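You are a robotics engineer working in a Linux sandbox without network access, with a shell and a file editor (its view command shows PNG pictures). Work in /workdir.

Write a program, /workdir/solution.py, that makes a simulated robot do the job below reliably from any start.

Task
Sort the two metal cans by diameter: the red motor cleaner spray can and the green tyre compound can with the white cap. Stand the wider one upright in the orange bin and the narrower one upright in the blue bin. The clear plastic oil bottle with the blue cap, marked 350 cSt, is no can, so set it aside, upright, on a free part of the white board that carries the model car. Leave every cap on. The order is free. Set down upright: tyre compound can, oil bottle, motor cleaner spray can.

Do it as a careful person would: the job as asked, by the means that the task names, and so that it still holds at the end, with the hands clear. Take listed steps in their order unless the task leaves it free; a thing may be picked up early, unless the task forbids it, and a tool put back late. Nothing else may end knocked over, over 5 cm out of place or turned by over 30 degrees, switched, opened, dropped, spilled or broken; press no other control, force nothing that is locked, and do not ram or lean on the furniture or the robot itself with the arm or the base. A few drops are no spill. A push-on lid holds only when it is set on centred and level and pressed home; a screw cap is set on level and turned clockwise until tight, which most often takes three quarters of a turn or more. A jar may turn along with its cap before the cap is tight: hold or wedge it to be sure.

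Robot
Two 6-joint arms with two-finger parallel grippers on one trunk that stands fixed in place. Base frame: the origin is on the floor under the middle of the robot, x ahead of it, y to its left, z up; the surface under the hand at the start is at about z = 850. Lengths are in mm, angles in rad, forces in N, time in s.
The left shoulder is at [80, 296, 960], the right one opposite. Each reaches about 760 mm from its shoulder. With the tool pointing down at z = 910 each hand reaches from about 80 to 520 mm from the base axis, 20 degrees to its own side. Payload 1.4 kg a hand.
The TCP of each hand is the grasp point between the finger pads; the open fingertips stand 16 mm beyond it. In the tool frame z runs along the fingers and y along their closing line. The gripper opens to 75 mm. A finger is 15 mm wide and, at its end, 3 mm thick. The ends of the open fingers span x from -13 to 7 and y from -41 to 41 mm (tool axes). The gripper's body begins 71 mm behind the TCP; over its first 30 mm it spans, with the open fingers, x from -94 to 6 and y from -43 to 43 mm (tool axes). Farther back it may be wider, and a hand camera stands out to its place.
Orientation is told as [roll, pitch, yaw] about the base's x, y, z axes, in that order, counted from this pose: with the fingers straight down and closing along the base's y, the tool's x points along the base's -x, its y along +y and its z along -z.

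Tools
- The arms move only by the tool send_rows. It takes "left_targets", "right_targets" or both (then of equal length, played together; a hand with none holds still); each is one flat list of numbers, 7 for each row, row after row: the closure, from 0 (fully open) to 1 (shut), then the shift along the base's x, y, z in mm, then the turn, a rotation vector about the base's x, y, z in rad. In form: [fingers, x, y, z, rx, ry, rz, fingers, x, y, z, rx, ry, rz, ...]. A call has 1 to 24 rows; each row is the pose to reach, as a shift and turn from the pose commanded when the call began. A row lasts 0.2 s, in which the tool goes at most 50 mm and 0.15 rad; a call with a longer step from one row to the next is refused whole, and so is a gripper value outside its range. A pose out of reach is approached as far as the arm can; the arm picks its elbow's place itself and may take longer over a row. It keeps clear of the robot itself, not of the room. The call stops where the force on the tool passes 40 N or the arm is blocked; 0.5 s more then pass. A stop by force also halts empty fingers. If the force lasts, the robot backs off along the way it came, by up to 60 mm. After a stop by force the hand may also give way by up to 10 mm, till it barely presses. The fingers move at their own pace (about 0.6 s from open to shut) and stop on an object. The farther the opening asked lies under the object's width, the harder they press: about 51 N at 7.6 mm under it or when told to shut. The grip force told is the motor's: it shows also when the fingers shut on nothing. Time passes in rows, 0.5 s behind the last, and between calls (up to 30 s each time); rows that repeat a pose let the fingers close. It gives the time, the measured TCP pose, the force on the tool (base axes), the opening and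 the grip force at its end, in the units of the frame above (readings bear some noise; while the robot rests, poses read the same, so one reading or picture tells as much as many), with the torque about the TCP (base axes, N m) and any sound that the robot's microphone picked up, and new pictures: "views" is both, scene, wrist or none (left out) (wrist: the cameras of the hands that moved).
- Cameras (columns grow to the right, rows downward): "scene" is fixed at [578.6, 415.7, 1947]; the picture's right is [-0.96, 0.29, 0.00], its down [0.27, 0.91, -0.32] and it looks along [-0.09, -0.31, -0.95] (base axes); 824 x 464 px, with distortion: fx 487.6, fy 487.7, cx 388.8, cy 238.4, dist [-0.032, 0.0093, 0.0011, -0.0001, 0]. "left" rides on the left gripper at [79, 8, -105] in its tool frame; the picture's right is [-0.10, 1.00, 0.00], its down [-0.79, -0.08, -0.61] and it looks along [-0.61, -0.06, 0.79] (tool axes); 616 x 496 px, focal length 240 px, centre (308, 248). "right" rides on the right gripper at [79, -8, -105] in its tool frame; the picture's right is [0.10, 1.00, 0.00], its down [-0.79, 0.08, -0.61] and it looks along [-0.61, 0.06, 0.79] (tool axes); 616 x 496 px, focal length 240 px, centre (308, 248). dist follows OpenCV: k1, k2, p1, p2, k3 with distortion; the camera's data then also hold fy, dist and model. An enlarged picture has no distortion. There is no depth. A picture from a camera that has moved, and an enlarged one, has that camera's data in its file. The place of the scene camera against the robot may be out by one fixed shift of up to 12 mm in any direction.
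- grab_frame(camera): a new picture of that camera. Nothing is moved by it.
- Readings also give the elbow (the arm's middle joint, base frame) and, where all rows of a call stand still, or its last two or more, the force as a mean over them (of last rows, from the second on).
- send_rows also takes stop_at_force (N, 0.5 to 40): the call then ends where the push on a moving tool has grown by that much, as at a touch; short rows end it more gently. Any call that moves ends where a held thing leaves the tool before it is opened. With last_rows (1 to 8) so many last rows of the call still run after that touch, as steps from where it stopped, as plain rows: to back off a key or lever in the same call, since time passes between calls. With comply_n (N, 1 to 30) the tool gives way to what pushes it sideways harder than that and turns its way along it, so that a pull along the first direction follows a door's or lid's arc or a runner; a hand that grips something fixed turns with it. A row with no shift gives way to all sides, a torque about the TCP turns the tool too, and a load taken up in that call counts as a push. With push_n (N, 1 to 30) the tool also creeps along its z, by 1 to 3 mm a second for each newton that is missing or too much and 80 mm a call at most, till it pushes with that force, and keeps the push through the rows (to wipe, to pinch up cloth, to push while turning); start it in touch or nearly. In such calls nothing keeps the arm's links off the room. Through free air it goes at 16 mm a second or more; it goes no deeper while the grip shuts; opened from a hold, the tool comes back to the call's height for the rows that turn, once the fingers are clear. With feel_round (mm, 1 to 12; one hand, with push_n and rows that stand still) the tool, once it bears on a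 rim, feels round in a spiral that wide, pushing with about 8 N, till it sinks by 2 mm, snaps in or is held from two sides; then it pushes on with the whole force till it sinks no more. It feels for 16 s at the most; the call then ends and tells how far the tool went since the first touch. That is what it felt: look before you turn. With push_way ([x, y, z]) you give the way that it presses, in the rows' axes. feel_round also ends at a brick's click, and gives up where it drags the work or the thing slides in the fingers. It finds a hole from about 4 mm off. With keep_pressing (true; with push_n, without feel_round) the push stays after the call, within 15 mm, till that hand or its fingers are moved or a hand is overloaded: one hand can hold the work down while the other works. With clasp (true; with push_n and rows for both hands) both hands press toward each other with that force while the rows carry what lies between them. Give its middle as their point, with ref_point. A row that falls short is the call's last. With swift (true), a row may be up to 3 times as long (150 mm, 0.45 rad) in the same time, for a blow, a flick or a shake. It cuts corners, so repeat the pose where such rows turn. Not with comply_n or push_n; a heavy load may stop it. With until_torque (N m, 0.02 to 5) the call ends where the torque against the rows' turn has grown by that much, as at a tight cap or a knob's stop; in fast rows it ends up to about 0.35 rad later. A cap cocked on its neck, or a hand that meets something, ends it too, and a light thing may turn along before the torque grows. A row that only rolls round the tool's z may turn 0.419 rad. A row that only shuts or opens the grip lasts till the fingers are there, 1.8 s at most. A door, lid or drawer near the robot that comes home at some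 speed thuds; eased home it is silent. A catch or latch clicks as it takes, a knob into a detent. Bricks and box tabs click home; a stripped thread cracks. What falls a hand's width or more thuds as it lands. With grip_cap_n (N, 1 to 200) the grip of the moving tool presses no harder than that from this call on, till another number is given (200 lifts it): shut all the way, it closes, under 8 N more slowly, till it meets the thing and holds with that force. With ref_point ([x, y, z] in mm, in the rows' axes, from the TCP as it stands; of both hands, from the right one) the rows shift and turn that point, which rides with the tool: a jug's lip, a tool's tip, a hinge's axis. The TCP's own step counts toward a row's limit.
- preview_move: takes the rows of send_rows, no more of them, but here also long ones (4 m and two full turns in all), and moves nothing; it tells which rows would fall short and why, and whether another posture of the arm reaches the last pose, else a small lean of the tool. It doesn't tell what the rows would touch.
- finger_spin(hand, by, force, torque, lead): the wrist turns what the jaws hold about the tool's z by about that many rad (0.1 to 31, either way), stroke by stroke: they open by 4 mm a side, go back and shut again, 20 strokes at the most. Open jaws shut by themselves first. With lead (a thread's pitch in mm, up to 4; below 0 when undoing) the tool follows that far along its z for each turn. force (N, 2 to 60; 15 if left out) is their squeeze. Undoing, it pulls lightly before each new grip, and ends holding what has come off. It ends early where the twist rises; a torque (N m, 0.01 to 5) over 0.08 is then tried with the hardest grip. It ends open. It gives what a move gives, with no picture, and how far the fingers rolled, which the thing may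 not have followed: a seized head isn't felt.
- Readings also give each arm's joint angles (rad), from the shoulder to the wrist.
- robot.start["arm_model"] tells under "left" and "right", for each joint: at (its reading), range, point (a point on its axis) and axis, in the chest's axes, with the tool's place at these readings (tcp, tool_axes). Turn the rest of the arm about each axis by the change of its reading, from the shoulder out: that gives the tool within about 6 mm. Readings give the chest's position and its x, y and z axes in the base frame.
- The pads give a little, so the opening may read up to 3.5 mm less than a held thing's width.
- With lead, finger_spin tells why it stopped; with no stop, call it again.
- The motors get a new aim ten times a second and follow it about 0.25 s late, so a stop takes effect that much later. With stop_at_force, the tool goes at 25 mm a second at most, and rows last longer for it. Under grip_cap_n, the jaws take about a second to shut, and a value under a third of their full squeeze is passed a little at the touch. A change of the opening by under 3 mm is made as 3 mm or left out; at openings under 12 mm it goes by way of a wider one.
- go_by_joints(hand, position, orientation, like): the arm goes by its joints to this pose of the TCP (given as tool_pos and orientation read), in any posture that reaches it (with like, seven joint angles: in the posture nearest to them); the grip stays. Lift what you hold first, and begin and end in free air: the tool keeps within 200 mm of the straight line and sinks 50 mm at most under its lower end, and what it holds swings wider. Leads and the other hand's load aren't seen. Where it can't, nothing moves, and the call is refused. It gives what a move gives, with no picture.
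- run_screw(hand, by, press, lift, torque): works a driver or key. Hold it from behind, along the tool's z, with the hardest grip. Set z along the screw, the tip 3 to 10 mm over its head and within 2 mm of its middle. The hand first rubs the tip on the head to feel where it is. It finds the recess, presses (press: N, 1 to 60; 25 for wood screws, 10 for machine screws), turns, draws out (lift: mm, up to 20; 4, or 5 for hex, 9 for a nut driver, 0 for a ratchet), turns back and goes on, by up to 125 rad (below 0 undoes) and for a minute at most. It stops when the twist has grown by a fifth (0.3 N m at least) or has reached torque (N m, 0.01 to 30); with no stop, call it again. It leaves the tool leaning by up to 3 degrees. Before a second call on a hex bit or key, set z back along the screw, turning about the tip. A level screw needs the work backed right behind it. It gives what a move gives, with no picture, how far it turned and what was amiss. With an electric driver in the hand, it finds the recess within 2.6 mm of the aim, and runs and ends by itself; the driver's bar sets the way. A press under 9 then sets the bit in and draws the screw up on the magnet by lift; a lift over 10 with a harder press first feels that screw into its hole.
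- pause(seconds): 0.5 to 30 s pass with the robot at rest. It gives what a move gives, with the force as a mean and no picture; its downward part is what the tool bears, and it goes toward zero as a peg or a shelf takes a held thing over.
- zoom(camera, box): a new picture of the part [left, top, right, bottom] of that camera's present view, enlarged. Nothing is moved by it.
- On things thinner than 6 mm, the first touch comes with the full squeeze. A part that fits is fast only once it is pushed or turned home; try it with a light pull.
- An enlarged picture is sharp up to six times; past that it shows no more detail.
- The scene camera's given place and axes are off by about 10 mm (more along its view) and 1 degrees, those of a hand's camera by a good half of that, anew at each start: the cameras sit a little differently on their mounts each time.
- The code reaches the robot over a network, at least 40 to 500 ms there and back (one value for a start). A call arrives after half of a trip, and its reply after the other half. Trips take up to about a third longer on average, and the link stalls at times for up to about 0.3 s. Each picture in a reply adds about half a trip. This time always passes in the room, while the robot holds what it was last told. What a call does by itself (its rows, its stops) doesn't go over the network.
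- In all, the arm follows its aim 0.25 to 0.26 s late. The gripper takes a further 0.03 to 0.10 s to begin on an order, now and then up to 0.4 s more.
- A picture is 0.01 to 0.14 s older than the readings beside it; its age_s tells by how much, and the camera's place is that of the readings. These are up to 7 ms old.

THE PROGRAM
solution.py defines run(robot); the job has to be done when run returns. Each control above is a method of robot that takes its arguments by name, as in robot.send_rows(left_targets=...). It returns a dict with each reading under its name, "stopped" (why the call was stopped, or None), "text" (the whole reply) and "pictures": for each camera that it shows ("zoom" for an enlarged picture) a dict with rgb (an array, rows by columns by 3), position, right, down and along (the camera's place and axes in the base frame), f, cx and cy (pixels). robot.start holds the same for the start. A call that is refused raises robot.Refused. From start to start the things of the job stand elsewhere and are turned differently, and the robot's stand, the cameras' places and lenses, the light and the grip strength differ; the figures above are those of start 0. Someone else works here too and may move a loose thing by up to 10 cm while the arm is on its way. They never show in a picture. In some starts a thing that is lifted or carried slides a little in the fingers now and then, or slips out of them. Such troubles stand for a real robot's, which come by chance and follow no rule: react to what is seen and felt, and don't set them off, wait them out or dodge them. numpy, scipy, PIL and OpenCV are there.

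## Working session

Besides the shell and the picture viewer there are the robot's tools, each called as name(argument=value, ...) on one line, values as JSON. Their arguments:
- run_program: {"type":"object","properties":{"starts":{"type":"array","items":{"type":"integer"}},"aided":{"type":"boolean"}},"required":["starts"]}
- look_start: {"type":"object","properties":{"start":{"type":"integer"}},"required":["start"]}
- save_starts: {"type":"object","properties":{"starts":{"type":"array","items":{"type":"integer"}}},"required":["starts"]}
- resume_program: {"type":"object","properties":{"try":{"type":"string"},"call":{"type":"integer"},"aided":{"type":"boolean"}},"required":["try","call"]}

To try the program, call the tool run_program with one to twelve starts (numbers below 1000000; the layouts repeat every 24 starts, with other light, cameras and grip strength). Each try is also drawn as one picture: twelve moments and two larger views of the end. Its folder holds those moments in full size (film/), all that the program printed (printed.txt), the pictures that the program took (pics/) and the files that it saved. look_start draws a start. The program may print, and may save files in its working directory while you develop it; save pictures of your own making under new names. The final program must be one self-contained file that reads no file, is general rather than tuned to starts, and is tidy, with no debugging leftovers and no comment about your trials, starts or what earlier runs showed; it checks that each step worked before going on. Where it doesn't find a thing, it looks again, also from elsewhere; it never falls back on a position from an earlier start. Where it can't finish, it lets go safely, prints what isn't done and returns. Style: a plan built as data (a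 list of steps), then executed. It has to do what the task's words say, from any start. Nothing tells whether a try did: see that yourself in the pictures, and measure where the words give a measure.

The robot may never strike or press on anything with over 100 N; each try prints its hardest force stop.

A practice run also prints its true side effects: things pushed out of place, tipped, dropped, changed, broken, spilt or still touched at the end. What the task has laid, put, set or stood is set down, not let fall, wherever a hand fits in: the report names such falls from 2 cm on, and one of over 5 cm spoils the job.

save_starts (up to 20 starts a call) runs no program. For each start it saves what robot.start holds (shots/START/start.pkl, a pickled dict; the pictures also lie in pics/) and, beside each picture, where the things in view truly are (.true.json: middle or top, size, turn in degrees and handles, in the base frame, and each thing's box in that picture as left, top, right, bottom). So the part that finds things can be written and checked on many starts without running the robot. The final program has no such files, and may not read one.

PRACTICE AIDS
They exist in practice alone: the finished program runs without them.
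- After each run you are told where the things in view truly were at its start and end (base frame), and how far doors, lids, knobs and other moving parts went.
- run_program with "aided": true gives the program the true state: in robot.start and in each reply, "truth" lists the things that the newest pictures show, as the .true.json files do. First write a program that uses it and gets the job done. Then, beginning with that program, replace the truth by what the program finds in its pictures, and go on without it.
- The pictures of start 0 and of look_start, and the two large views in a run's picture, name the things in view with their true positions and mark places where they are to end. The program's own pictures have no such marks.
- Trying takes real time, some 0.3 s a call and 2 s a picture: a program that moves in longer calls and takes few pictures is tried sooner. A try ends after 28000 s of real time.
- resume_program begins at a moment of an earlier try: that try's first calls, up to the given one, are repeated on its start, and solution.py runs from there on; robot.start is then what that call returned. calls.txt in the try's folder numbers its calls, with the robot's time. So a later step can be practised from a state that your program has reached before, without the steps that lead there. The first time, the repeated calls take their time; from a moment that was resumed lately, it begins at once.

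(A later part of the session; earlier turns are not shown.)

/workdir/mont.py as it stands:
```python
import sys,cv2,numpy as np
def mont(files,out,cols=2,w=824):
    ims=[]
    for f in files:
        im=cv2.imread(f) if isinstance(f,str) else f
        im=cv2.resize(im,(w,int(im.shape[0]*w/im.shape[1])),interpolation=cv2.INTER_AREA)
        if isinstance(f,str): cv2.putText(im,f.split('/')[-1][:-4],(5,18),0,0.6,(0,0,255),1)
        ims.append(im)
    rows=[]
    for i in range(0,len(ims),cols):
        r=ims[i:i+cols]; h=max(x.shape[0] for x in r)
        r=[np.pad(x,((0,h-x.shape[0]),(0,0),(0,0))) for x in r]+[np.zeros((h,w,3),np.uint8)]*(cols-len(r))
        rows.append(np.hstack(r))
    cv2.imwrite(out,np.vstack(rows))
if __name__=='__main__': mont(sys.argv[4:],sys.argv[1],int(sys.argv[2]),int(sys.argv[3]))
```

run_program(starts=[1,2,3,4,5,6,7,8])

```text
start 1: the program ran to its end; ended at 256 s after 245 calls; force stops 0; side effects: motor cleaner tipped; parts bin was pushed out of place; motor cleaner was dropped, not set down; picture: runs/010_start1/film.png
truly, at the start (base frame, mm): tyre compound can middle [527.0, -30.0, 897.0], turned -90.0 degrees; parts bin middle [376.0, -67.0, 875.0], turned 18.0 degrees; damper oil bottle middle [516.0, 64.0, 905.0], turned -11.0 degrees; set-up board middle [808.0, 150.0, 860.0], turned -90.0 degrees; motor cleaner can middle [499.0, 293.0, 939.0], turned 123.0 degrees; parts bin middle [441.0, 436.0, 875.0], turned 74.0 degrees; measuring cup middle [380.0, 170.0, 879.0], turned -90.0 degrees; spray button middle [499.0, 293.0, 1037.0], slid to -0.0 (shut 0.0, open 3.0); dusting brush middle [638.0, -344.0, 858.0], turned -20.0 degrees; spur gear middle [660.0, -204.0, 859.0], turned -90.0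 degrees; parts tray middle [660.0, -180.0, 863.0], turned -90.0 degrees; tools drawer middle [481.0, -450.0, 652.0], slid to 0.0 (shut 0.0, open 380.0); dauber cap middle [526.0, -30.0, 907.0], turned -90.0 degrees; spur gear middle [660.0, -154.0, 859.0], turned -90.0 degrees; oil bottle cap middle [516.0, 64.0, 955.0], turned -11.0 degrees; rear axle middle [649.0, 142.0, 904.0], turned to 0.0 degrees (shut 0.0, open 360.0)
truly, at the end (base frame, mm): tyre compound can middle [336.0, -86.0, 899.0], turned -94.0 degrees; parts bin middle [333.0, -86.0, 875.0], turned 6.0 degrees; damper oil bottle middle [647.0, 252.0, 922.0], turned 11.0 degrees; set-up board middle [808.0, 150.0, 860.0], turned -90.0 degrees; motor cleaner can middle [591.0, 367.0, 886.0], turned 164.0 degrees; parts bin middle [436.0, 367.0, 875.0], turned 87.0 degrees
truly, parts that move: spray button slides from 0 (shut) to 3 (open) mm: -0 at the start, -0 to -0 on the way, -0 at the end; tools drawer slides from 0 (shut) to 380 (open) mm: 0 at the start, 0 to 0 on the way, 0 at the end; rear axle turns from 0 (shut) to 360 (open) degrees: 0 at the start, 0 to 0 on the way, 0 at the end; tyres drawer slides from 0 (shut) to 380 (open) mm: 0 at the start, 0 to 0 on the way, 0 at the end; wheel hub turns from 0 (shut) to 360 (open) degrees: 0 at the start, 0 to 0 on the way, 0 at the end; pinion gear turns from 0 (shut) to 360 (open) degrees: -0 at the start, -0 to -0 on the way, -0 at the end; lap timer reset key slides from 0 (shut) to 1 (open) mm: -0 at the start, -0 to -0 on the way, -0 at the end
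Setback: the orange bin is not where it was.
Setback: the motor cleaner spray can is not where it was.
Setback: the motor cleaner spray can is not where it was.
Setback: the motor cleaner spray can is not where it was.
Setback: the motor cleaner spray can is not where it was.
NOT done: motor cleaner spray can (67 mm) to the orange bin.
Done: tyre compound can (52 mm) to the blue bin.
Done: oil bottle (38 mm) to the white board.

start 2: the program ran to its end; ended at 186 s after 145 calls; force stops 0; side effects: none; picture: runs/010_start2/film.png
truly, at the start (base frame, mm): tyre compound can middle [527.0, -80.0, 897.0], turned -90.0 degrees; parts bin middle [345.0, -77.0, 875.0], turned 155.0 degrees; damper oil bottle middle [527.0, 60.0, 905.0], turned 129.0 degrees; set-up board middle [808.0, 100.0, 860.0], turned -90.0 degrees; motor cleaner can middle [516.0, 145.0, 939.0], turned 8.0 degrees; parts bin middle [350.0, 278.0, 875.0], turned 164.0 degrees; measuring cup middle [380.0, 120.0, 879.0], turned -90.0 degrees; spray button middle [516.0, 145.0, 1037.0], slid to -0.0 (shut 0.0, open 3.0); cleaning swab middle [715.0, 352.0, 855.0], turned -22.0 degrees; dauber cap middle [526.0, -80.0, 907.0], turned -90.0 degrees; oil bottle cap middle [527.0, 60.0, 955.0], turned 129.0 degrees; rear axle middle [649.0, 92.0, 904.0], turned to 0.0 degrees (shut 0.0, open 360.0); battery pack middle [650.0, 520.0, 862.0], turned -83.0 degrees; spur gear middle [660.0, -254.0, 859.0], turned -90.0 degrees; dusting brush middle [638.0, -394.0, 858.0], turned -20.0 degrees; parts tray middle [660.0, -230.0, 863.0], turned -90.0 degrees
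truly, at the end (base frame, mm): tyre compound can middle [352.0, -84.0, 899.0], turned -94.0 degrees; parts bin middle [349.0, -82.0, 875.0], turned 155.0 degrees; damper oil bottle middle [645.0, 207.0, 922.0], turned 122.0 degrees; set-up board middle [808.0, 100.0, 860.0], turned -90.0 degrees; motor cleaner can middle [358.0, 278.0, 943.0], turned 23.0 degrees; parts bin middle [353.0, 278.0, 875.0], turned 164.0 degrees; spray button middle [358.0, 278.0, 1041.0], slid to -0.0 (shut 0.0, open 3.0)
truly, parts that move: spray button slides from 0 (shut) to 3 (open) mm: -0 at the start, -0 to -0 on the way, -0 at the end; rear axle turns from 0 (shut) to 360 (open) degrees: 0 at the start, 0 to 0 on the way, 0 at the end; wheel hub turns from 0 (shut) to 360 (open) degrees: 0 at the start, 0 to 0 on the way, 0 at the end; pinion gear turns from 0 (shut) to 360 (open) degrees: -0 at the start, -0 to -0 on the way, -0 at the end
Done: motor cleaner spray can (67 mm) to the orange bin.
Done: tyre compound can (54 mm) to the blue bin.
Done: oil bottle (38 mm) to the white board.

start 3: the program ran to its end; ended at 238 s after 141 calls; force stops 1, the hardest at 40 N; side effects: none; picture: runs/010_start3/film.png
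truly, at the start (base frame, mm): tyre compound can middle [527.0, -380.0, 897.0], turned -89.0 degrees; parts bin middle [348.0, -495.0, 875.0], turned 113.0 degrees; damper oil bottle middle [367.0, -255.0, 905.0], turned -167.0 degrees; set-up board middle [808.0, -200.0, 860.0], turned -90.0 degrees; motor cleaner can middle [486.0, -125.0, 939.0], turned 168.0 degrees; parts bin middle [416.0, 99.0, 875.0], turned -34.0 degrees; battery pack middle [650.0, 220.0, 862.0], turned -83.0 degrees; lap timer reset key middle [658.0, 377.0, 866.0], slid to -0.0 (shut 0.0, open 1.0); lap timer start key middle [658.0, 403.0, 866.0], slid to -0.0 (shut 0.0, open 1.0); pocket lap timer middle [670.0, 390.0, 859.0], turned -90.0 degrees; battery pack middle [718.0, 175.0, 862.0], turned -86.0 degrees; dauber cap middle [526.0, -380.0, 907.0], turned -89.0 degrees; oil bottle cap middle [367.0, -255.0, 955.0], turned -167.0 degrees; kitchen scale tare button middle [704.0, 535.0, 869.0], slid to -0.0 (shut 0.0, open 2.0); tools drawer middle [481.0, -800.0, 652.0], slid to 0.0 (shut 0.0, open 380.0); battery pack middle [785.0, 170.0, 862.0], turned -93.0 degrees
truly, at the end (base frame, mm): tyre compound can middle [353.0, -500.0, 899.0], turned -135.0 degrees; parts bin middle [352.0, -497.0, 875.0], turned 113.0 degrees; damper oil bottle middle [624.0, -114.0, 922.0], turned -142.0 degrees; set-up board middle [808.0, -200.0, 860.0], turned -90.0 degrees; motor cleaner can middle [412.0, 93.0, 943.0], turned -166.0 degrees; parts bin middle [417.0, 100.0, 875.0], turned -34.0 degrees; dauber cap middle [353.0, -500.0, 909.0], turned -135.0 degrees
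truly, parts that move: lap timer reset key slides from 0 (shut) to 1 (open) mm: -0 at the start, -0 to -0 on the way, -0 at the end; lap timer start key slides from 0 (shut) to 1 (open) mm: -0 at the start, -0 to -0 on the way, -0 at the end; kitchen scale tare button slides from 0 (shut) to 2 (open) mm: -0 at the start, -0 to -0 on the way, -0 at the end; tools drawer slides from 0 (shut) to 380 (open) mm: 0 at the start, 0 to 0 on the way, 0 at the end; transmitter steering wheel turns from 0 (shut) to 35 (open) degrees: 0 at the start, 0 to 0 on the way, 0 at the end; spray button slides from 0 (shut) to 3 (open) mm: -0 at the start, -0 to -0 on the way, -0 at the end; rear axle turns from 0 (shut) to 360 (open) degrees: 0 at the start, 0 to 0 on the way, 0 at the end; wheel hub turns from 0 (shut) to 360 (open) degrees: 0 at the start, 0 to 0 on the way, 0 at the end
Setback: the right arm was stopped: stopped in row 2 (right hand): the force on the tool passed its limit at 40 N (the readings are from after the stop); the commanded pose is now the measured one.
Done: motor cleaner spray can (67 mm) to the orange bin.
Done: tyre compound can (52 mm) to the blue bin.
Done: oil bottle (40 mm) to the white board.

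start 4: the program ran to its end; ended at 252 s after 155 calls; force stops 0; side effects: none; picture: runs/010_start4/film.png
truly, at the start (base frame, mm): tyre compound can middle [527.0, 20.0, 897.0], turned -90.0 degrees; parts bin middle [378.0, -91.0, 875.0], turned -142.0 degrees; damper oil bottle middle [376.0, 143.0, 905.0], turned -95.0 degrees; set-up board middle [808.0, 200.0, 860.0], turned -90.0 degrees; motor cleaner can middle [484.0, 251.0, 939.0], turned -6.0 degrees; parts bin middle [447.0, 466.0, 875.0], turned -80.0 degrees; measuring cup middle [380.0, 220.0, 879.0], turned -90.0 degrees; oil bottle cap middle [376.0, 143.0, 955.0], turned -95.0 degrees; spray button middle [484.0, 251.0, 1037.0], slid to -0.0 (shut 0.0, open 3.0); dusting brush middle [638.0, -294.0, 858.0], turned -20.0 degrees; tools drawer middle [481.0, -400.0, 652.0], slid to 0.0 (shut 0.0, open 380.0); spur gear middle [660.0, -154.0, 859.0], turned -90.0 degrees; parts tray middle [660.0, -130.0, 863.0], turned -90.0 degrees; spur gear middle [660.0, -104.0, 859.0], turned -90.0 degrees; dauber cap middle [526.0, 20.0, 907.0], turned -90.0 degrees; rear axle middle [649.0, 192.0, 904.0], turned to 0.0 degrees (shut 0.0, open 360.0)
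truly, at the end (base frame, mm): tyre compound can middle [384.0, -83.0, 899.0], turned -90.0 degrees; parts bin middle [380.0, -89.0, 875.0], turned -142.0 degrees; damper oil bottle middle [639.0, 93.0, 922.0], turned -76.0 degrees; set-up board middle [808.0, 200.0, 860.0], turned -90.0 degrees; motor cleaner can middle [452.0, 467.0, 943.0], turned 23.0 degrees; parts bin middle [449.0, 467.0, 875.0], turned -80.0 degrees; spray button middle [452.0, 467.0, 1041.0], slid to -0.0 (shut 0.0, open 3.0)
truly, parts that move: spray button slides from 0 (shut) to 3 (open) mm: -0 at the start, -0 to -0 on the way, -0 at the end; tools drawer slides from 0 (shut) to 380 (open) mm: 0 at the start, 0 to 0 on the way, 0 at the end; rear axle turns from 0 (shut) to 360 (open) degrees: 0 at the start, 0 to 0 on the way, 0 at the end; tyres drawer slides from 0 (shut) to 380 (open) mm: 0 at the start, 0 to 0 on the way, 0 at the end; wheel hub turns from 0 (shut) to 360 (open) degrees: 0 at the start, 0 to 0 on the way, 0 at the end; pinion gear turns from 0 (shut) to 360 (open) degrees: -0 at the start, -0 to -0 on the way, -0 at the end
Done: motor cleaner spray can (67 mm) to the orange bin.
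Done: tyre compound can (54 mm) to the blue bin.
Done: oil bottle (38 mm) to the white board.

start 5: the program ran to its end; ended at 251 s after 199 calls; force stops 0; side effects: motor cleaner tipped; parts bin was pushed out of place; picture: runs/010_start5/film.png
truly, at the start (base frame, mm): tyre compound can middle [527.0, -80.0, 897.0], turned -90.0 degrees; parts bin middle [331.0, -144.0, 875.0], turned 178.0 degrees; damper oil bottle middle [374.0, 35.0, 905.0], turned -119.0 degrees; set-up board middle [808.0, 100.0, 860.0], turned -90.0 degrees; motor cleaner can middle [517.0, 278.0, 939.0], turned -54.0 degrees; parts bin middle [374.0, 279.0, 875.0], turned 38.0 degrees; spray button middle [517.0, 278.0, 1037.0], slid to -0.0 (shut 0.0, open 3.0); dauber cap middle [526.0, -80.0, 907.0], turned -90.0 degrees; spur gear middle [660.0, -254.0, 859.0], turned -90.0 degrees; parts tray middle [660.0, -230.0, 863.0], turned -90.0 degrees; spur gear middle [660.0, -204.0, 859.0], turned -90.0 degrees; measuring cup middle [380.0, 120.0, 879.0], turned -90.0 degrees; battery pack middle [650.0, 520.0, 862.0], turned -83.0 degrees; oil bottle cap middle [374.0, 35.0, 955.0], turned -119.0 degrees; battery pack middle [718.0, 475.0, 862.0], turned -86.0 degrees; cleaning swab middle [715.0, 352.0, 855.0], turned -22.0 degrees
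truly, at the end (base frame, mm): tyre compound can middle [341.0, -141.0, 899.0], turned -103.0 degrees; parts bin middle [335.0, -142.0, 875.0], turned 178.0 degrees; damper oil bottle middle [639.0, 202.0, 922.0], turned -120.0 degrees; set-up board middle [808.0, 100.0, 860.0], turned -90.0 degrees; motor cleaner can middle [410.0, 475.0, 883.0], turned 109.0 degrees; parts bin middle [303.0, 206.0, 875.0], turned 93.0 degrees; spray button middle [503.0, 507.0, 883.0], slid to -0.0 (shut 0.0, open 3.0)
truly, parts that move: spray button slides from 0 (shut) to 3 (open) mm: -0 at the start, -0 to -0 on the way, -0 at the end; rear axle turns from 0 (shut) to 360 (open) degrees: 0 at the start, 0 to 0 on the way, 0 at the end; wheel hub turns from 0 (shut) to 360 (open) degrees: 0 at the start, 0 to 0 on the way, 0 at the end; pinion gear turns from 0 (shut) to 360 (open) degrees: -0 at the start, -0 to -0 on the way, -0 at the end
Setback: the orange bin is not where it was.
Setback: the right arm was stopped: stopped in row 5 (right hand): the held thing left the tool; the commanded pose is now the measured one.
NOT done: motor cleaner spray can (67 mm) to the orange bin.
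Done: tyre compound can (54 mm) to the blue bin.
Done: oil bottle (38 mm) to the white board.

start 6: the program ran to its end; ended at 158 s after 137 calls; force stops 0; side effects: none; picture: runs/010_start6/film.png
truly, at the start (base frame, mm): tyre compound can middle [527.0, -280.0, 897.0], turned -90.0 degrees; parts bin middle [439.0, -390.0, 875.0], turned 83.0 degrees; damper oil bottle middle [455.0, -100.0, 905.0], turned -41.0 degrees; set-up board middle [808.0, -100.0, 860.0], turned -90.0 degrees; motor cleaner can middle [487.0, 151.0, 939.0], turned 8.0 degrees; parts bin middle [350.0, 173.0, 875.0], turned 174.0 degrees; dauber cap middle [526.0, -280.0, 907.0], turned -90.0 degrees; spray button middle [487.0, 151.0, 1037.0], slid to -0.0 (shut 0.0, open 3.0); measuring cup middle [380.0, -80.0, 879.0], turned -90.0 degrees; battery pack middle [650.0, 320.0, 862.0], turned -83.0 degrees; oil bottle cap middle [455.0, -100.0, 955.0], turned -41.0 degrees; lap timer reset key middle [658.0, 477.0, 866.0], slid to -0.0 (shut 0.0, open 1.0); battery pack middle [718.0, 275.0, 862.0], turned -86.0 degrees; lap timer start key middle [658.0, 503.0, 866.0], slid to -0.0 (shut 0.0, open 1.0); pocket lap timer middle [670.0, 490.0, 859.0], turned -90.0 degrees; cleaning swab middle [715.0, 152.0, 855.0], turned -22.0 degrees
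truly, at the end (base frame, mm): tyre compound can middle [451.0, -389.0, 899.0], turned -114.0 degrees; parts bin middle [444.0, -391.0, 875.0], turned 83.0 degrees; damper oil bottle middle [640.0, -211.0, 922.0], turned -59.0 degrees; set-up board middle [808.0, -100.0, 860.0], turned -90.0 degrees; motor cleaner can middle [361.0, 170.0, 943.0], turned 7.0 degrees; parts bin middle [354.0, 171.0, 875.0], turned 173.0 degrees; dauber cap middle [451.0, -389.0, 909.0], turned -114.0 degrees; spray button middle [361.0, 170.0, 1041.0], slid to -0.0 (shut 0.0, open 3.0)
truly, parts that move: spray button slides from 0 (shut) to 3 (open) mm: -0 at the start, -0 to -0 on the way, -0 at the end; lap timer reset key slides from 0 (shut) to 1 (open) mm: -0 at the start, -0 to -0 on the way, -0 at the end; lap timer start key slides from 0 (shut) to 1 (open) mm: -0 at the start, -0 to -0 on the way, -0 at the end; wheel hub turns from 0 (shut) to 360 (open) degrees: 0 at the start, 0 to 0 on the way, 0 at the end; rear axle turns from 0 (shut) to 360 (open) degrees: 0 at the start, 0 to 0 on the way, 0 at the end; pinion gear turns from 0 (shut) to 360 (open) degrees: -0 at the start, -0 to -0 on the way, -0 at the end
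Done: motor cleaner spray can (66 mm) to the orange bin.
Done: tyre compound can (54 mm) to the blue bin.
Done: oil bottle (38 mm) to the white board.

start 7: the program ran to its end; ended at 206 s after 171 calls; force stops 0; side effects: none; picture: runs/010_start7/film.png
truly, at the start (base frame, mm): tyre compound can middle [527.0, -30.0, 897.0], turned -90.0 degrees; parts bin middle [403.0, 45.0, 875.0], turned 6.0 degrees; damper oil bottle middle [533.0, 66.0, 905.0], turned -8.0 degrees; set-up board middle [808.0, 150.0, 860.0], turned -90.0 degrees; motor cleaner can middle [519.0, 275.0, 941.0], turned -1.0 degrees; parts bin middle [481.0, 386.0, 877.0], turned -102.0 degrees; measuring cup middle [380.0, 170.0, 879.0], turned -90.0 degrees; spray button middle [515.0, 275.0, 1038.0], slid to -0.0 (shut 0.0, open 3.0); spur gear middle [660.0, -204.0, 859.0], turned -90.0 degrees; tools drawer middle [481.0, -450.0, 652.0], slid to 0.0 (shut 0.0, open 380.0); parts tray middle [660.0, -180.0, 863.0], turned -90.0 degrees; spur gear middle [660.0, -154.0, 859.0], turned -90.0 degrees; dauber cap middle [526.0, -30.0, 907.0], turned -90.0 degrees; oil bottle cap middle [531.0, 66.0, 956.0], turned -8.0 degrees; rear axle middle [649.0, 142.0, 904.0], turned to 0.0 degrees (shut 0.0, open 360.0); sponge middle [750.0, -450.0, 869.0]
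truly, at the end (base frame, mm): tyre compound can middle [413.0, 51.0, 899.0], turned -108.0 degrees; parts bin middle [405.0, 47.0, 875.0], turned 6.0 degrees; damper oil bottle middle [643.0, 262.0, 922.0], turned 24.0 degrees; set-up board middle [808.0, 150.0, 860.0], turned -90.0 degrees; motor cleaner can middle [486.0, 387.0, 945.0], turned 14.0 degrees; parts bin middle [481.0, 386.0, 877.0], turned -102.0 degrees; spray button middle [484.0, 387.0, 1043.0], slid to -0.0 (shut 0.0, open 3.0)
truly, parts that move: spray button slides from 0 (shut) to 3 (open) mm: -0 at the start, -0 to -0 on the way, -0 at the end; tools drawer slides from 0 (shut) to 380 (open) mm: 0 at the start, 0 to 0 on the way, 0 at the end; rear axle turns from 0 (shut) to 360 (open) degrees: 0 at the start, 0 to 0 on the way, 0 at the end; tyres drawer slides from 0 (shut) to 380 (open) mm: 0 at the start, 0 to 0 on the way, 0 at the end; wheel hub turns from 0 (shut) to 360 (open) degrees: 0 at the start, 0 to 0 on the way, 0 at the end; pinion gear turns from 0 (shut) to 360 (open) degrees: -0 at the start, -0 to -0 on the way, -0 at the end
Setback: the right arm was stopped: stopped in row 5 (right hand): the held thing left the tool; the commanded pose is now the measured one.
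Done: motor cleaner spray can (66 mm) to the orange bin.
Done: tyre compound can (54 mm) to the blue bin.
Done: oil bottle (38 mm) to the white board.

start 8: the program ran to its end; ended at 191 s after 146 calls; force stops 0; side effects: none; picture: runs/010_start8/film.png
truly, at the start (base frame, mm): tyre compound can middle [527.0, -280.0, 897.0], turned -90.0 degrees; parts bin middle [356.0, -215.0, 875.0], turned 94.0 degrees; damper oil bottle middle [507.0, -150.0, 905.0], turned 90.0 degrees; set-up board middle [808.0, -100.0, 860.0], turned -90.0 degrees; motor cleaner can middle [500.0, 15.0, 939.0], turned 165.0 degrees; parts bin middle [418.0, 167.0, 875.0], turned 76.0 degrees; battery pack middle [650.0, 320.0, 862.0], turned -83.0 degrees; lap timer reset key middle [658.0, 477.0, 866.0], slid to -0.0 (shut 0.0, open 1.0); battery pack middle [718.0, 275.0, 862.0], turned -86.0 degrees; tools drawer middle [481.0, -700.0, 652.0], slid to 0.0 (shut 0.0, open 380.0); lap timer start key middle [658.0, 503.0, 866.0], slid to -0.0 (shut 0.0, open 1.0); pocket lap timer middle [670.0, 490.0, 859.0], turned -90.0 degrees; spray button middle [500.0, 15.0, 1037.0], slid to -0.0 (shut 0.0, open 3.0); cleaning swab middle [715.0, 152.0, 855.0], turned -22.0 degrees; dusting brush middle [638.0, -594.0, 858.0], turned -20.0 degrees; measuring cup middle [380.0, -80.0, 879.0], turned -90.0 degrees
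truly, at the end (base frame, mm): tyre compound can middle [359.0, -214.0, 899.0], turned -35.0 degrees; parts bin middle [359.0, -214.0, 875.0], turned 94.0 degrees; damper oil bottle middle [647.0, -199.0, 922.0], turned 139.0 degrees; set-up board middle [808.0, -100.0, 860.0], turned -90.0 degrees; motor cleaner can middle [423.0, 166.0, 943.0], turned -175.0 degrees; parts bin middle [422.0, 165.0, 875.0], turned 76.0 degrees; dauber cap middle [359.0, -214.0, 909.0], turned -35.0 degrees
truly, parts that move: lap timer reset key slides from 0 (shut) to 1 (open) mm: -0 at the start, -0 to -0 on the way, -0 at the end; tools drawer slides from 0 (shut) to 380 (open) mm: 0 at the start, 0 to 0 on the way, 0 at the end; lap timer start key slides from 0 (shut) to 1 (open) mm: -0 at the start, -0 to -0 on the way, -0 at the end; spray button slides from 0 (shut) to 3 (open) mm: -0 at the start, -0 to -0 on the way, -0 at the end; tyres drawer slides from 0 (shut) to 380 (open) mm: 0 at the start, 0 to 0 on the way, 0 at the end; rear axle turns from 0 (shut) to 360 (open) degrees: 0 at the start, 0 to 0 on the way, 0 at the end; wheel hub turns from 0 (shut) to 360 (open) degrees: 0 at the start, 0 to 0 on the way, 0 at the end; pinion gear turns from 0 (shut) to 360 (open) degrees: -0 at the start, -0 to -0 on the way, -0 at the end
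Done: motor cleaner spray can (67 mm) to the orange bin.
Done: tyre compound can (52 mm) to the blue bin.
Done: oil bottle (37 mm) to the white board.
```

```bash
cd /workdir; tr() { grep -v '^inspect\|^spots\|^board\|^miss\|^mount' runs/$1/trace.txt | cut -c1-140; }; tr 010_start1 | grep -n -A45 'step carry motor' | head -60 | grep -v 'load '; echo; tr 010_start5 | grep -A28 'step carry motor' | head -30 | grep -v 'load '
```

```text
30:step carry motor cleaner spray can
31-send l 44.7 [ 496.5  291.4 1061.4] F [-8.2, -1.1, -11.1] gap 65.4 49.6 
32-route [ 496.  291. 1061.] [ 395.  417. 1061.] [ 395.  417. 1060.] 25
33-send l 47.1 [ 396.6  414.  1060.5] F [4.4, 1.7, -0.2] gap 65.4 50.1 
35-sight 9 orange bin off [1.3 8.  0.1] [ 1.  -0.2  0.1] score 0.3 err [13.3 -5.4  6.2] [0.3 5.8 0.1]
36-route [ 397.  414. 1061.] [ 385.  419. 1061.] [ 385.  419. 1060.] 25
37-send l 49.4 [ 385.5  418.2 1060.8] F [2.6, 1.2, -2.2] gap 65.4 49.9 
39-sight 11 orange bin off [0.9 8.8 1.4] [ 1.2 -0.1 -0.1] score 0.21 err [14.2 -5.9  7. ] [ 0.2  5.8 -0.3]
40-route [ 386.  418. 1061.] [ 394.  417. 1061.] [ 394.  417. 1059.] 25
41-send l 51.9 [ 389.   418.2 1062.3] F [-1.9, -0.2, -4.1] gap 65.4 50.1 
42-send l 52.9 [ 393.   416.4 1057.8] F [-0.3, 1.1, -2.1] gap 65.4 50.4 
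44-sight 13 orange bin off [-0.7  7.6  0.3] [ 1.2  0.1 -0.4] score 0.23 err [12.4 -5.3  7.3] [ 0.1  5.6 -0.6]
45-route [ 393.  416. 1060.] [ 394.  417. 1060.] [ 394.  417. 1060.] 25
47-sight 15 orange bin off [2.2 7.6 0.3] [ 1.3 -0.2 -0.5] score 0.19 err [13.5 -4.6  5.9] [ 0.   5.9 -0.6]
48-send l 57.2 [ 403.3  420.  1071.7] F [-0.4, -0.1, -0.9] gap 75.0 0.0 
49-send l 59.2 [ 358.7  404.2 1131.8] F [0.1, -0.1, -3.5] gap 75.0 0.0 
50-route [ 359.  404. 1132.] [ 170.  540. 1132.] [ 170.  540. 1130.] 25
51-send l 61.5 [ 168.3  539.2 1137.7] F [0.8, -0.7, -1.0] gap 75.0 0.0 
52-send l 62.5 [ 169.6  539.5 1130.9] F [-0.5, -0.3, 0.7] gap 75.0 0.1 
53-step approach motor cleaner spray can
54-move left pitch 0.95 grasp [679.4 160.9 972. ] swing -0.01 target [431.2 364.5 852.5] cost 0.0
55-route [ 170.  540. 1131.] [ 576.  185. 1131.] [ 576.  185. 1047.] 25
56-send l 75.2 [ 575.9  187.7 1132.8] F [-8.4, 2.2, -6.9] gap 75.0 0.0 
57-send l 76.6 [ 577.8  182.7 1038.9] F [8.5, -1.9, 3.0] gap 75.0 0.1 
58-sight 16 motor clea off [-17.5  32.8 -24.4] [3.6 3.  0.4] score 0.06 err [-10.3 -19.2   6.6] [ 1.5  1.6 -1.6]
59-send l 78.7 [ 577.6  182.6 1038.4] F [4.6, 0.1, 1.6] gap 75.0 0.0 
60-send l 80.7 [ 518.9  195.6 1091.1] F [4.9, -1.1, 2.6] gap 75.0 0.0 
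61-route [ 519.  196. 1130.] [ 170.  540. 1130.] [ 170.  540. 1130.] 25
62-send l 81.9 [ 513.3  196.1 1133.2] F [-4.5, 0.4, -4.5] gap 75.0 0.0 
63-send l 85.5 [ 172.1  539.9 1126. ] F [0.5, -3.2, -6.8] gap 75.0 0.1 
64-step approach oil bottle
65-move left pitch 0.65 grasp [511.9  61.6 912.2] swing 0.01 target [638.2 249.4 866.8] cost 1.6
66-route [ 172.  540. 1126.] [ 442.   98. 1126.] [ 442.   98. 1015.] 25
67-send l 94.6 [ 441.8   99.8 1130.3] F [-5.5, 3.2, -7.2] gap 63.0 0.1 
68-send l 96.2 [ 442.3   96.1 1009. ] F [5.6, -2.7, 3.9] gap 63.0 0.0 
69-sight 17 oil bottle off [-6.  -5.6  0.6] [-0.3  0.8 -0.1] score 0.69 err [12.   4.1  9.5] [-1.   4.7  0.8]
70-step grasp oil bottle
71-send l 98.2 [465.1  87.7 989.2] F [1.9, -1.3, 2.6] gap 63.0 0.1 
72-send l 99.2 [466.8  85.8 979.6] F [-2.9, 1.3, 1.0] gap 63.0 0.1 
73-sight 18 oil bottle off [-0.8 -0.5 -1. ] [ 0.4  0.  -0.1] score 0.74 err [11.4  5.7  8.8] [-0.8  4.5  0.6]
74-send l 100.8 [481.2  76.6 946.2] F [-3.7, 3.4, -1.1] gap 63.0 0.0 
75-send l 101.8 [486.6  74.  952.1] F [-1.9, 1.4, -0.2] gap 63.0 0.0 

step carry motor cleaner spray can
send l 53.5 [ 523.3  283.3 1062.1] F [-6.5, -0.6, -8.6] gap 64.9 47.9 
route [ 523.  283. 1062.] [ 333.  286. 1062.] [ 333.  286. 1059.] 25
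send l 56.3 [ 336.9  286.  1066.6] F [3.2, 0.9, -0.8] gap 64.9 48.8 
send l 57.4 [ 329.9  286.3 1056.5] F [3.3, 0.5, 0.6] gap 64.9 48.6 
sight 10 orange bin off [ 3.   0.9 -3. ] [0.1 0.3 0.8] score 0.31 err [-0.5  7.1 -4.4] [-0.4  0.2  1.1]
route [ 330.  286. 1059.] [ 334.  287. 1059.] [ 334.  287. 1059.] 25
sight 12 orange bin off [ 3.1  1.  -2.9] [0.3 0.1 0.7] score 0.31 err [-0.8  7.7 -4.3] [-0.2  0.3  0.9]
route [ 330.  286. 1059.] [ 333.  287. 1059.] [ 333.  287. 1059.] 25
sight 14 orange bin off [ 3.3  1.1 -2.9] [0.4 0.1 0.8] score 0.32 err [-0.7  8.  -4.3] [-0.1  0.3  1. ]
route [ 330.  286. 1059.] [ 334.  287. 1059.] [ 334.  287. 1059.] 25
sight 16 orange bin off [ 3.5  1.2 -3.2] [0.4 0.1 0.8] score 0.3 err [-0.7  7.8 -4.7] [-0.1  0.3  0.9]
send l 66.4 [ 335.1  286.5 1064.1] F [-0.9, -0.8, 0.0] gap 74.9 0.3 
send l 68.5 [ 290.9  288.6 1129.9] F [-0.1, 2.4, -4.1] gap 74.9 0.1  heard: click
route [ 291.  289. 1130.] [ 170.  540. 1130.] [ 170.  540. 1130.] 25
send l 71.6 [ 169.2  535.5 1130.1] F [-0.6, -2.5, -3.8] gap 74.9 0.0 
step approach tyre compound can
move right pitch 0.68 grasp [526.1 -74.  904.2] swing 0.02 target [ 332.4 -140.8  852.6] cost 2.4
route [ 169. -541. 1132.] [ 453. -111. 1132.] [ 453. -111. 1005.] 25
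send r 88.2 [ 452.4 -112.4 1134. ] F [-7.4, -5.2, -8.2] gap 75.0 0.0 
send r 89.9 [ 452.7 -110.3  999.6] F [6.3, 2.0, 2.5] gap 75.0 0.0 
sight 17 tyre compo off [11.   3.3  6.6] [ 0.1 -2.4  0.1] score 0.59 err [ 6.3 -0.5 -1.1] [-0.7  2.2  0.7]
step grasp tyre compound can
send r 92.1 [478.7 -99.1 979.7] F [-1.0, -0.9, 0.9] gap 75.0 0.0 
send r 93.2 [478.8 -98.5 969.5] F [0.3, -1.0, 1.7] gap 75.0 0.1 
```

View /workdir/runs/010_start1/film.png

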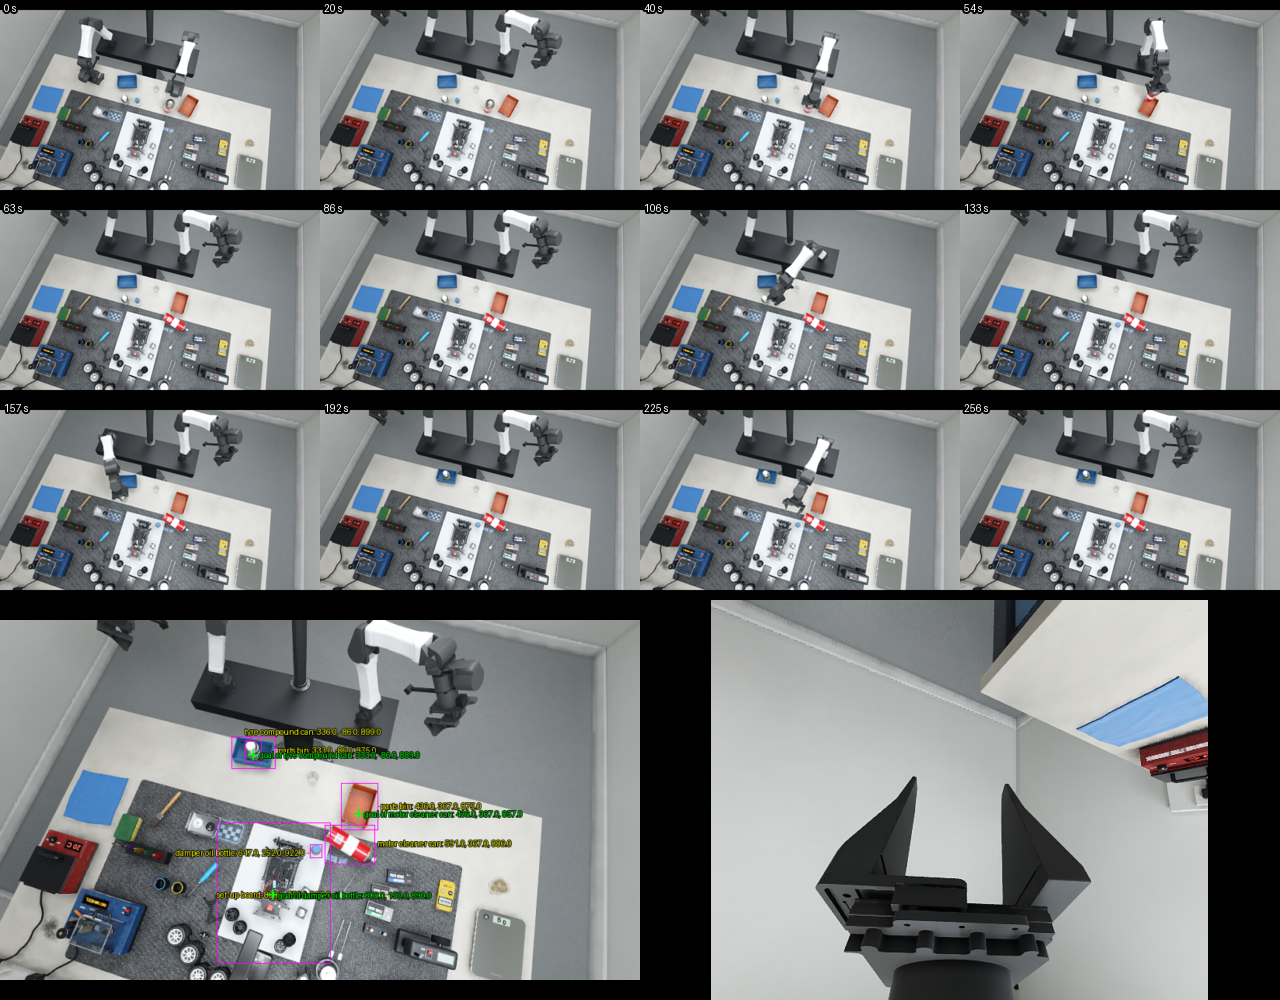

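```bash
cd /workdir; tr() { grep -v '^inspect\|^spots\|^board\|^miss\|^mount' runs/$1/trace.txt | cut -c1-140; }; tr 010_start5 | grep -B9 -A3 'left the tool\|stopped in' | head -30; echo;  tr 010_start7 | grep -B9 -A7 'stopped in'; echo; tr 010_start3 | grep -B4 -A3 'stopped in'; python3 mont.py v/a.png 3 520 runs/010_start1/fit009* runs/010_start5/fit010* runs/010_start2/fit01[0-3]_s* runs/010_start4/fit01[0-3]_s* | tail -1
```

```text
send r 101.6 [529.6 -73.4 904.9] F [2.2, 1.6, 1.1] gap 75.0 0.1 
sight 23 tyre compo off [0.1 0.2 0.7] [ 0.2 -0.1 -0. ] score 0.66 err [4.7 3.4 9.1] [-1.6  4.3  1.4]
send r 103.6 [528.7 -73.  901.6] F [3.5, 0.9, 0.4] gap 51.2 50.6 
step lift tyre compound can
load 24 tyre compo slid [ 0.5 -0.9 -0.4] [-0.3  0.8  0.1] score 0.63
send r 105.6 [523.6 -75.1 914.7] F [-6.5, -3.1, -3.7] gap 51.2 50.6 
send r 107.0 [527.3 -72.3 923.3] F [-1.7, -0.2, -4.1] gap 51.2 50.7 
load 25 tyre compo slid [-0.1  0.1  0.4] [ 0.6 -1.   0. ] score 0.65
step carry tyre compound can
send r 109.6 [535.4 -67.8 998.7] F [-0.1, -0.7, -0.2] gap 0.0 27.2 stopped in row 5 (right hand): the held thing left the tool; the commande
send r 111.5 [535.5 -67.9 998.8] F [-1.8, -0.6, -0.2] gap 75.0 0.0 
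send r 113.7 [ 491.6  -89.3 1054. ] F [2.8, 0.6, -0.9] gap 75.0 0.1 
route [ 469. -100. 1130.] [ 170. -540. 1130.] [ 170. -540. 1130.] 25

sight 20 tyre compo off [ 0.3 -0.1  1.1] [ 0.2 -0.3 -0. ] score 0.67 err [ 6.8 -2.1  3.8] [-3.   4.1  2.7]
send r 87.9 [523.7 -27.3 906. ] F [-4.5, -3.2, -0.1] gap 75.0 0.0 
sight 21 tyre compo off [ 0.9 -0.6  1.2] [-0.  -0.2 -0. ] score 0.67 err [ 7.8 -1.2  4.4] [-3.1  4.2  2.8]
send r 89.7 [522.8 -27.2 903.7] F [-4.6, -3.0, 0.3] gap 51.1 53.9 
step lift tyre compound can
load 22 tyre compo slid [-0.4  1.1  1.2] [-0.4 -1.1  0.1] score 0.62
send r 91.2 [521.9 -27.3 921. ] F [1.0, 0.3, -1.3] gap 51.1 53.8 
load 23 tyre compo slid [ 0.1 -0.6 -1.3] [-0.9  1.3  0.1] score 0.64
step carry tyre compound can
send r 93.5 [526.2 -26.1 996.3] F [-1.3, -0.8, -2.2] gap 0.0 30.4 stopped in row 5 (right hand): the held thing left the tool; the commanded
send r 95.5 [526.2 -26.3 996.3] F [2.2, 2.5, 1.6] gap 75.0 0.0 
send r 97.5 [ 487.2  -50.6 1053. ] F [3.8, 1.9, 0.6] gap 75.0 0.0 
route [ 444.  -76. 1130.] [ 170. -540. 1130.] [ 170. -540. 1130.] 25
send r 98.9 [ 444.5  -76.9 1131.7] F [-4.4, -4.2, -6.1] gap 75.0 0.1 
send r 102.8 [ 166.2 -536.8 1133.3] F [1.0, 1.9, -0.8] gap 75.0 0.0 
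send r 103.8 [ 169.9 -540.7 1133. ] F [-1.6, -0.1, 1.5] gap 75.0 0.0 
step approach tyre compound can

sight 38 white boar off [2.2 3.7 7.9] [ 1.3 -1.5 -1.4] score 0.56 err [11.4 -9.4 15.8] [-0.3  5.1  0.5]
step set_down oil bottle
send r 213.6 [653.5 -96.8 982.7] F [-0.9, -0.5, -0.3] gap 34.8 59.4 
send r 215.0 [645.6 -99.3 964.9] F [-10.6, -3.6, -3.8] gap 34.8 59.1 
send r 216.9 [ 642.5 -100.8  948.5] F [6.4, 2.2, 1.7] gap 34.8 58.9 stopped in row 2 (right hand): the force on the tool passed its limit at
send r 218.9 [ 643.3 -100.7  950. ] F [0.2, 0.0, -0.8] gap 74.8 0.0 
send r 221.5 [ 578.8 -123.1 1018.9] F [7.6, 2.1, 3.5] gap 74.8 0.0 
route [ 484. -155. 1130.] [ 170. -540. 1130.] [ 170. -540. 1130.] 25
```

View /workdir/v/a.png

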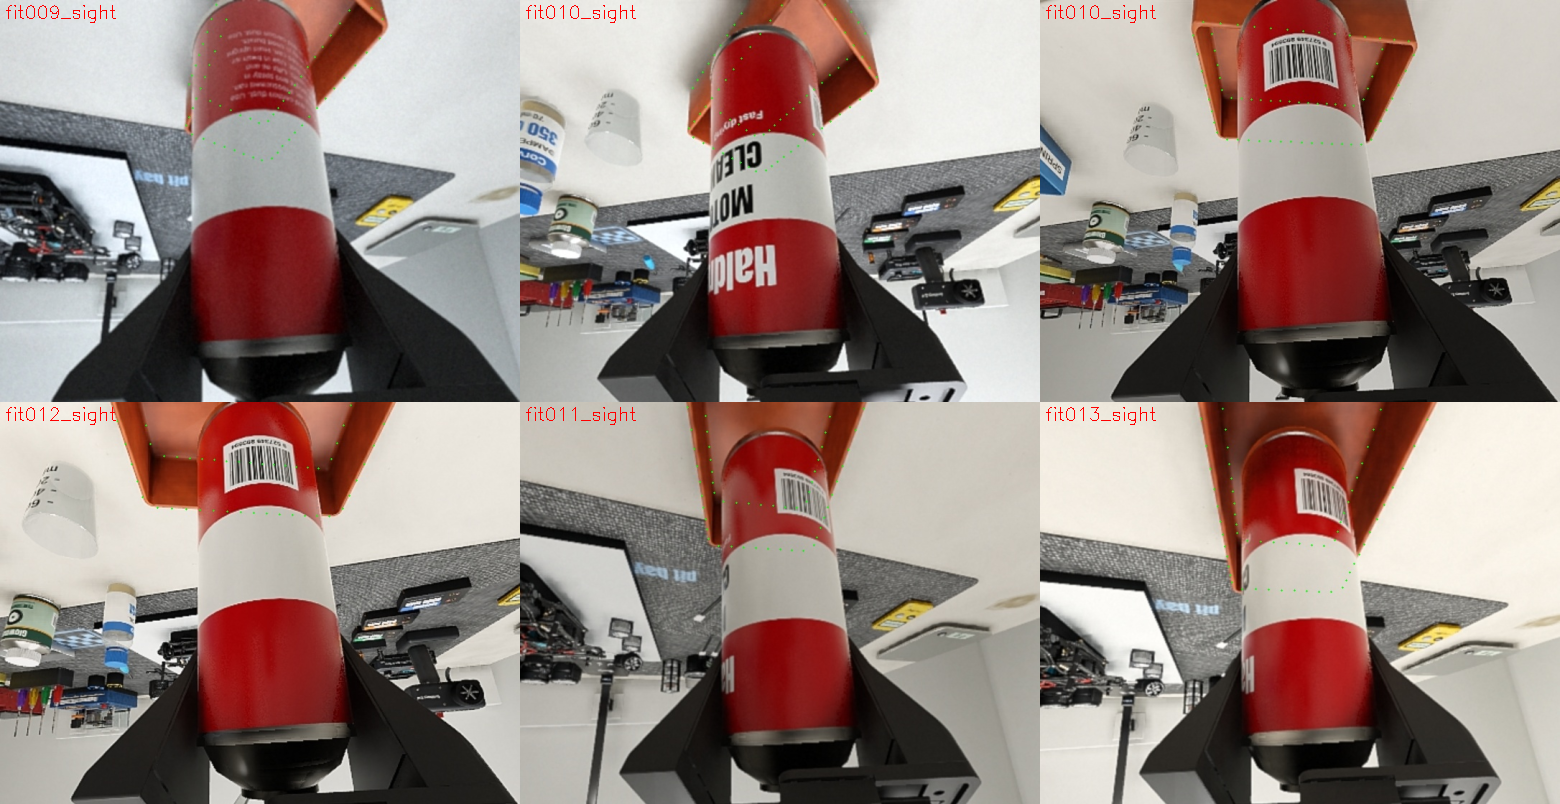

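```bash
cd /workdir; grep -v '^inspect\|^miss\|^mount' runs/010_start3/trace.txt | cut -c1-140 | grep -A200 'approach oil' | grep 'sight\|move\|spots\|board' | head -12; grep -h 'touch' runs/010_start*/trace.txt | tr '\n' ';' | cut -c1-2500; ls runs/010_start3/film; python3 mont.py v/a.png 3 520 runs/010_start3/fit038* runs/010_start3/film/09* runs/010_start3/film/10* | tail -1; grep -h 'sight.*white' runs/010_start*/trace.txt | cut -c1-120
```

```text
move right pitch 0.74 grasp [ 371.9 -255.6  912.2] swing 0.01 target [646.8 -99.  867. ] cost 4.7
sight 29 oil bottle off [-10.9   7.    1.6] [-1.2  0.8  0.4] score 0.72 err [ 6.5  1.5 14.8] [1.3 4.7 0.8]
sight 30 oil bottle off [-0.   2.2  0.1] [-1.  -0.2  0.2] score 0.74 err [ 6.7 -2.7 14.6] [0.7 4.8 1.7]
sight 31 oil bottle off [-0.3 -0.1  0.3] [-0.4 -0.1  0.1] score 0.73 err [ 6.7 -3.6 15. ] [0.4 4.7 2. ]
sight 32 oil bottle off [ 0.2  0.7 -0.5] [-0.3  0.3  0. ] score 0.74 err [ 7.2 -4.5 14.2] [0.3 4.4 2.2]
sight 33 oil bottle off [-0.7  0.6 -0.4] [ 0.2  0.9 -0. ] score 0.69 err [ 7.5 -4.8 13.6] [0.5 3.5 2. ]
sight 34 oil bottle off [-1.3 -0.5 -0.1] [-0.1  0.2  0. ] score 0.65 err [ 6.6 -4.6 14.4] [0.4 3.3 2. ]
sight 38 white boar off [2.2 3.7 7.9] [ 1.3 -1.5 -1.4] score 0.56 err [11.4 -9.4 15.8] [-0.3  5.1  0.5]
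board [ 813.25 -201.34  849.07] 0.69
spots [[647.0, -99.0], [647.0, -303.0], [638.0, -120.0], [668.0, -108.0]]
touch 14.5 [2.36 1.57 3.39];touch 0.12 [2.77 1.26 3.27];touch 16.49 [2.92 1.32 3.4 ];touch -0.01 [6.03 3.71 3.52];touch 18.91 [1.99 0.59 3.34];touch 0.37 [ 7.47 -0.25  2.97];touch 17.46 [ 2.68 -0.9   1.37];touch -0.25 [ 6.   -5.67  1.72];touch 16.38 [1.56 2.66 4.1 ];touch 0.42 [1.88 2.55 3.67];touch 13.86 [0.54 0.68 2.93];touch 0.07 [1.19 1.67 2.87];touch 16.48 [ 2.2  -3.13  0.58];touch -0.13 [ 3.67 -3.8   0.71];touch 13.9 [6.34 1.65 4.13];touch 0.11 [7.53 2.15 4.03];touch 24.38 [-9.61  2.87 -2.76];touch 0.32 [-6.94  1.67 -3.12];touch 15.57 [1.89 5.16 1.56];touch 0.48 [5.36 6.52 1.06];touch 17.0 [4.71 1.41 0.9 ];touch -0.1 [8.08 3.71 1.02];touch 16.81 [-2.75 -0.72  2.8 ];touch 0.38 [-2.36 -0.76  2.4 ];touch 16.84 [ 5.01 -0.12  4.29];touch 0.07 [ 8.99 -2.05  4.29];touch 15.54 [4.54 2.21 1.37];touch -0.11 [9.   0.97 1.51];touch 24.0 [ 2.97 -1.15  1.13];touch 2.7 [ 6.28 -0.12 -1.55];touch 12.71 [2.48 0.73 3.43];touch 1.13 [7.57 1.8  2.27];touch 13.95 [4.85 2.   4.62];touch 2.67 [7.97 5.55 2.01];touch 20.61 [3.74 2.43 4.36];touch 0.42 [3.93 2.52 3.94];touch 16.25 [4.82 0.73 4.45];touch -0.03 [ 6.86 -0.12  4.47];touch 20.33 [-1.15 -1.78  3.08];touch -0.07 [ 1.73 -0.84  3.16];touch 27.58 [ 0.58 -1.   -0.61];touch 1.61 [ 2.3  -0.91 -2.23];
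00_0s.png
01_18s.png
02_44s.png
03_60s.png
04_80s.png
05_98s.png
06_106s.png
07_126s.png
08_151s.png
09_180s.png
10_214s.png
11_238s.png
sight 25 white boar off [ 6.7 11.4  9.1] [-0.3 -2.3  0.9] score 0.77 err [11.1 -2.7  7.6] [-0.1  5.   1.1]
sight 27 white boar off [ 1.7 -0.7  1.2] [-0.3 -0.2 -0.2] score 0.45 err [12.4 -3.4  6.5] [-0.5  5.3  1.1]
sight 39 white boar off [5.1 2.  5.7] [-1.1 -2.   0.1] score 0.75 err [-0.4  0.2 -4.7] [ 1.  -0.6 -0.6]
sight 41 white boar off [ 0.8 -3.6  1.7] [-0.3 -0.6  0.1] score 0.64 err [ 0.6  2.8 -6.4] [ 1.1  0.1 -0.7]
sight 38 white boar off [2.2 3.7 7.9] [ 1.3 -1.5 -1.4] score 0.56 err [11.4 -9.4 15.8] [-0.3  5.1  0.5]
sight 22 white boar off [-1.5  2.1  1.2] [-0.1 -0.2  1.5] score 0.21 err [ 0.4 -4.4 -6.2] [ 0.3 -4.1  1.6]
sight 24 white boar off [ 5.5 -0.7  5.6] [ 0.2 -0.8  0.2] score 0.5 err [ 3.6 -5.5 -6.8] [-0.3 -3.6  0.4]
sight 26 white boar off [-0.2  3.  -4.4] [-0.1 -0.6 -0.2] score 0.29 err [-2.  -9.1 -9.7] [-0.4 -3.   0.2]
sight 28 white boar off [-2.   4.1 -2.7] [ 0.2 -0.5 -0.2] score 0.26 err [-2.4 -9.4 -7.5] [-0.2 -3.2  0. ]
sight 30 white boar off [ 3.3  6.9 -1.4] [-0.1 -1.2  0.9] score 0.23 err [  2.1 -10.2 -11.9] [ 0.4 -2.4  1. ]
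sight 49 white boar off [ 6.7  0.5 11.7] [-2.4 -2.2  0.9] score 0.73 err [-0.6  4.8 -1.9] [-0.5  1.   1.6]
sight 51 white boar off [-0.4 -4.1  0.4] [-0.2 -0.2 -0.1] score 0.6 err [ 0.2  7.7 -3.7] [-0.6  1.3  1.5]
sight 53 white boar off [ 0.7 -0.3  0.6] [ 0.  -0.2 -0. ] score 0.61 err [ 0.6  7.7 -3.9] [-0.5  1.4  1.4]
sight 35 white boar off [ 4.1 -3.3  9.2] [-0.6 -2.1 -0.1] score 0.74 err [-0.2  7.9  5.4] [ 0.2  0.8 -0.8]
sight 37 white boar off [-1.2  1.7 -5.4] [-0.3  1.8  0. ] score 0.6 err [1.9 6.3 4.1] [ 0.2 -1.  -0.8]
sight 47 white boar off [ 0.9 -2.3  1.2] [-0.5 -1.1  0.3] score 0.67 err [-2.  -0.7 -6.7] [ 2.3 -1.3 -0.4]
sight 49 white boar off [ 1.1 -3.  -0.8] [-0.3  0.1 -0.3] score 0.45 err [-1.5  1.2 -8.4] [ 1.9 -1.4 -0.4]
sight 37 white boar off [-5.1  9.7  9.3] [ 2.2 -0.   0.4] score 0.68 err [-3.2  2.1 -0.2] [ 0.8 -2.7 -0.8]
sight 39 white boar off [ 1.3  0.3 -1.6] [ 0.   0.1 -0. ] score 0.62 err [-3.1  2.9 -2. ] [ 0.9 -2.8 -0.9]
```

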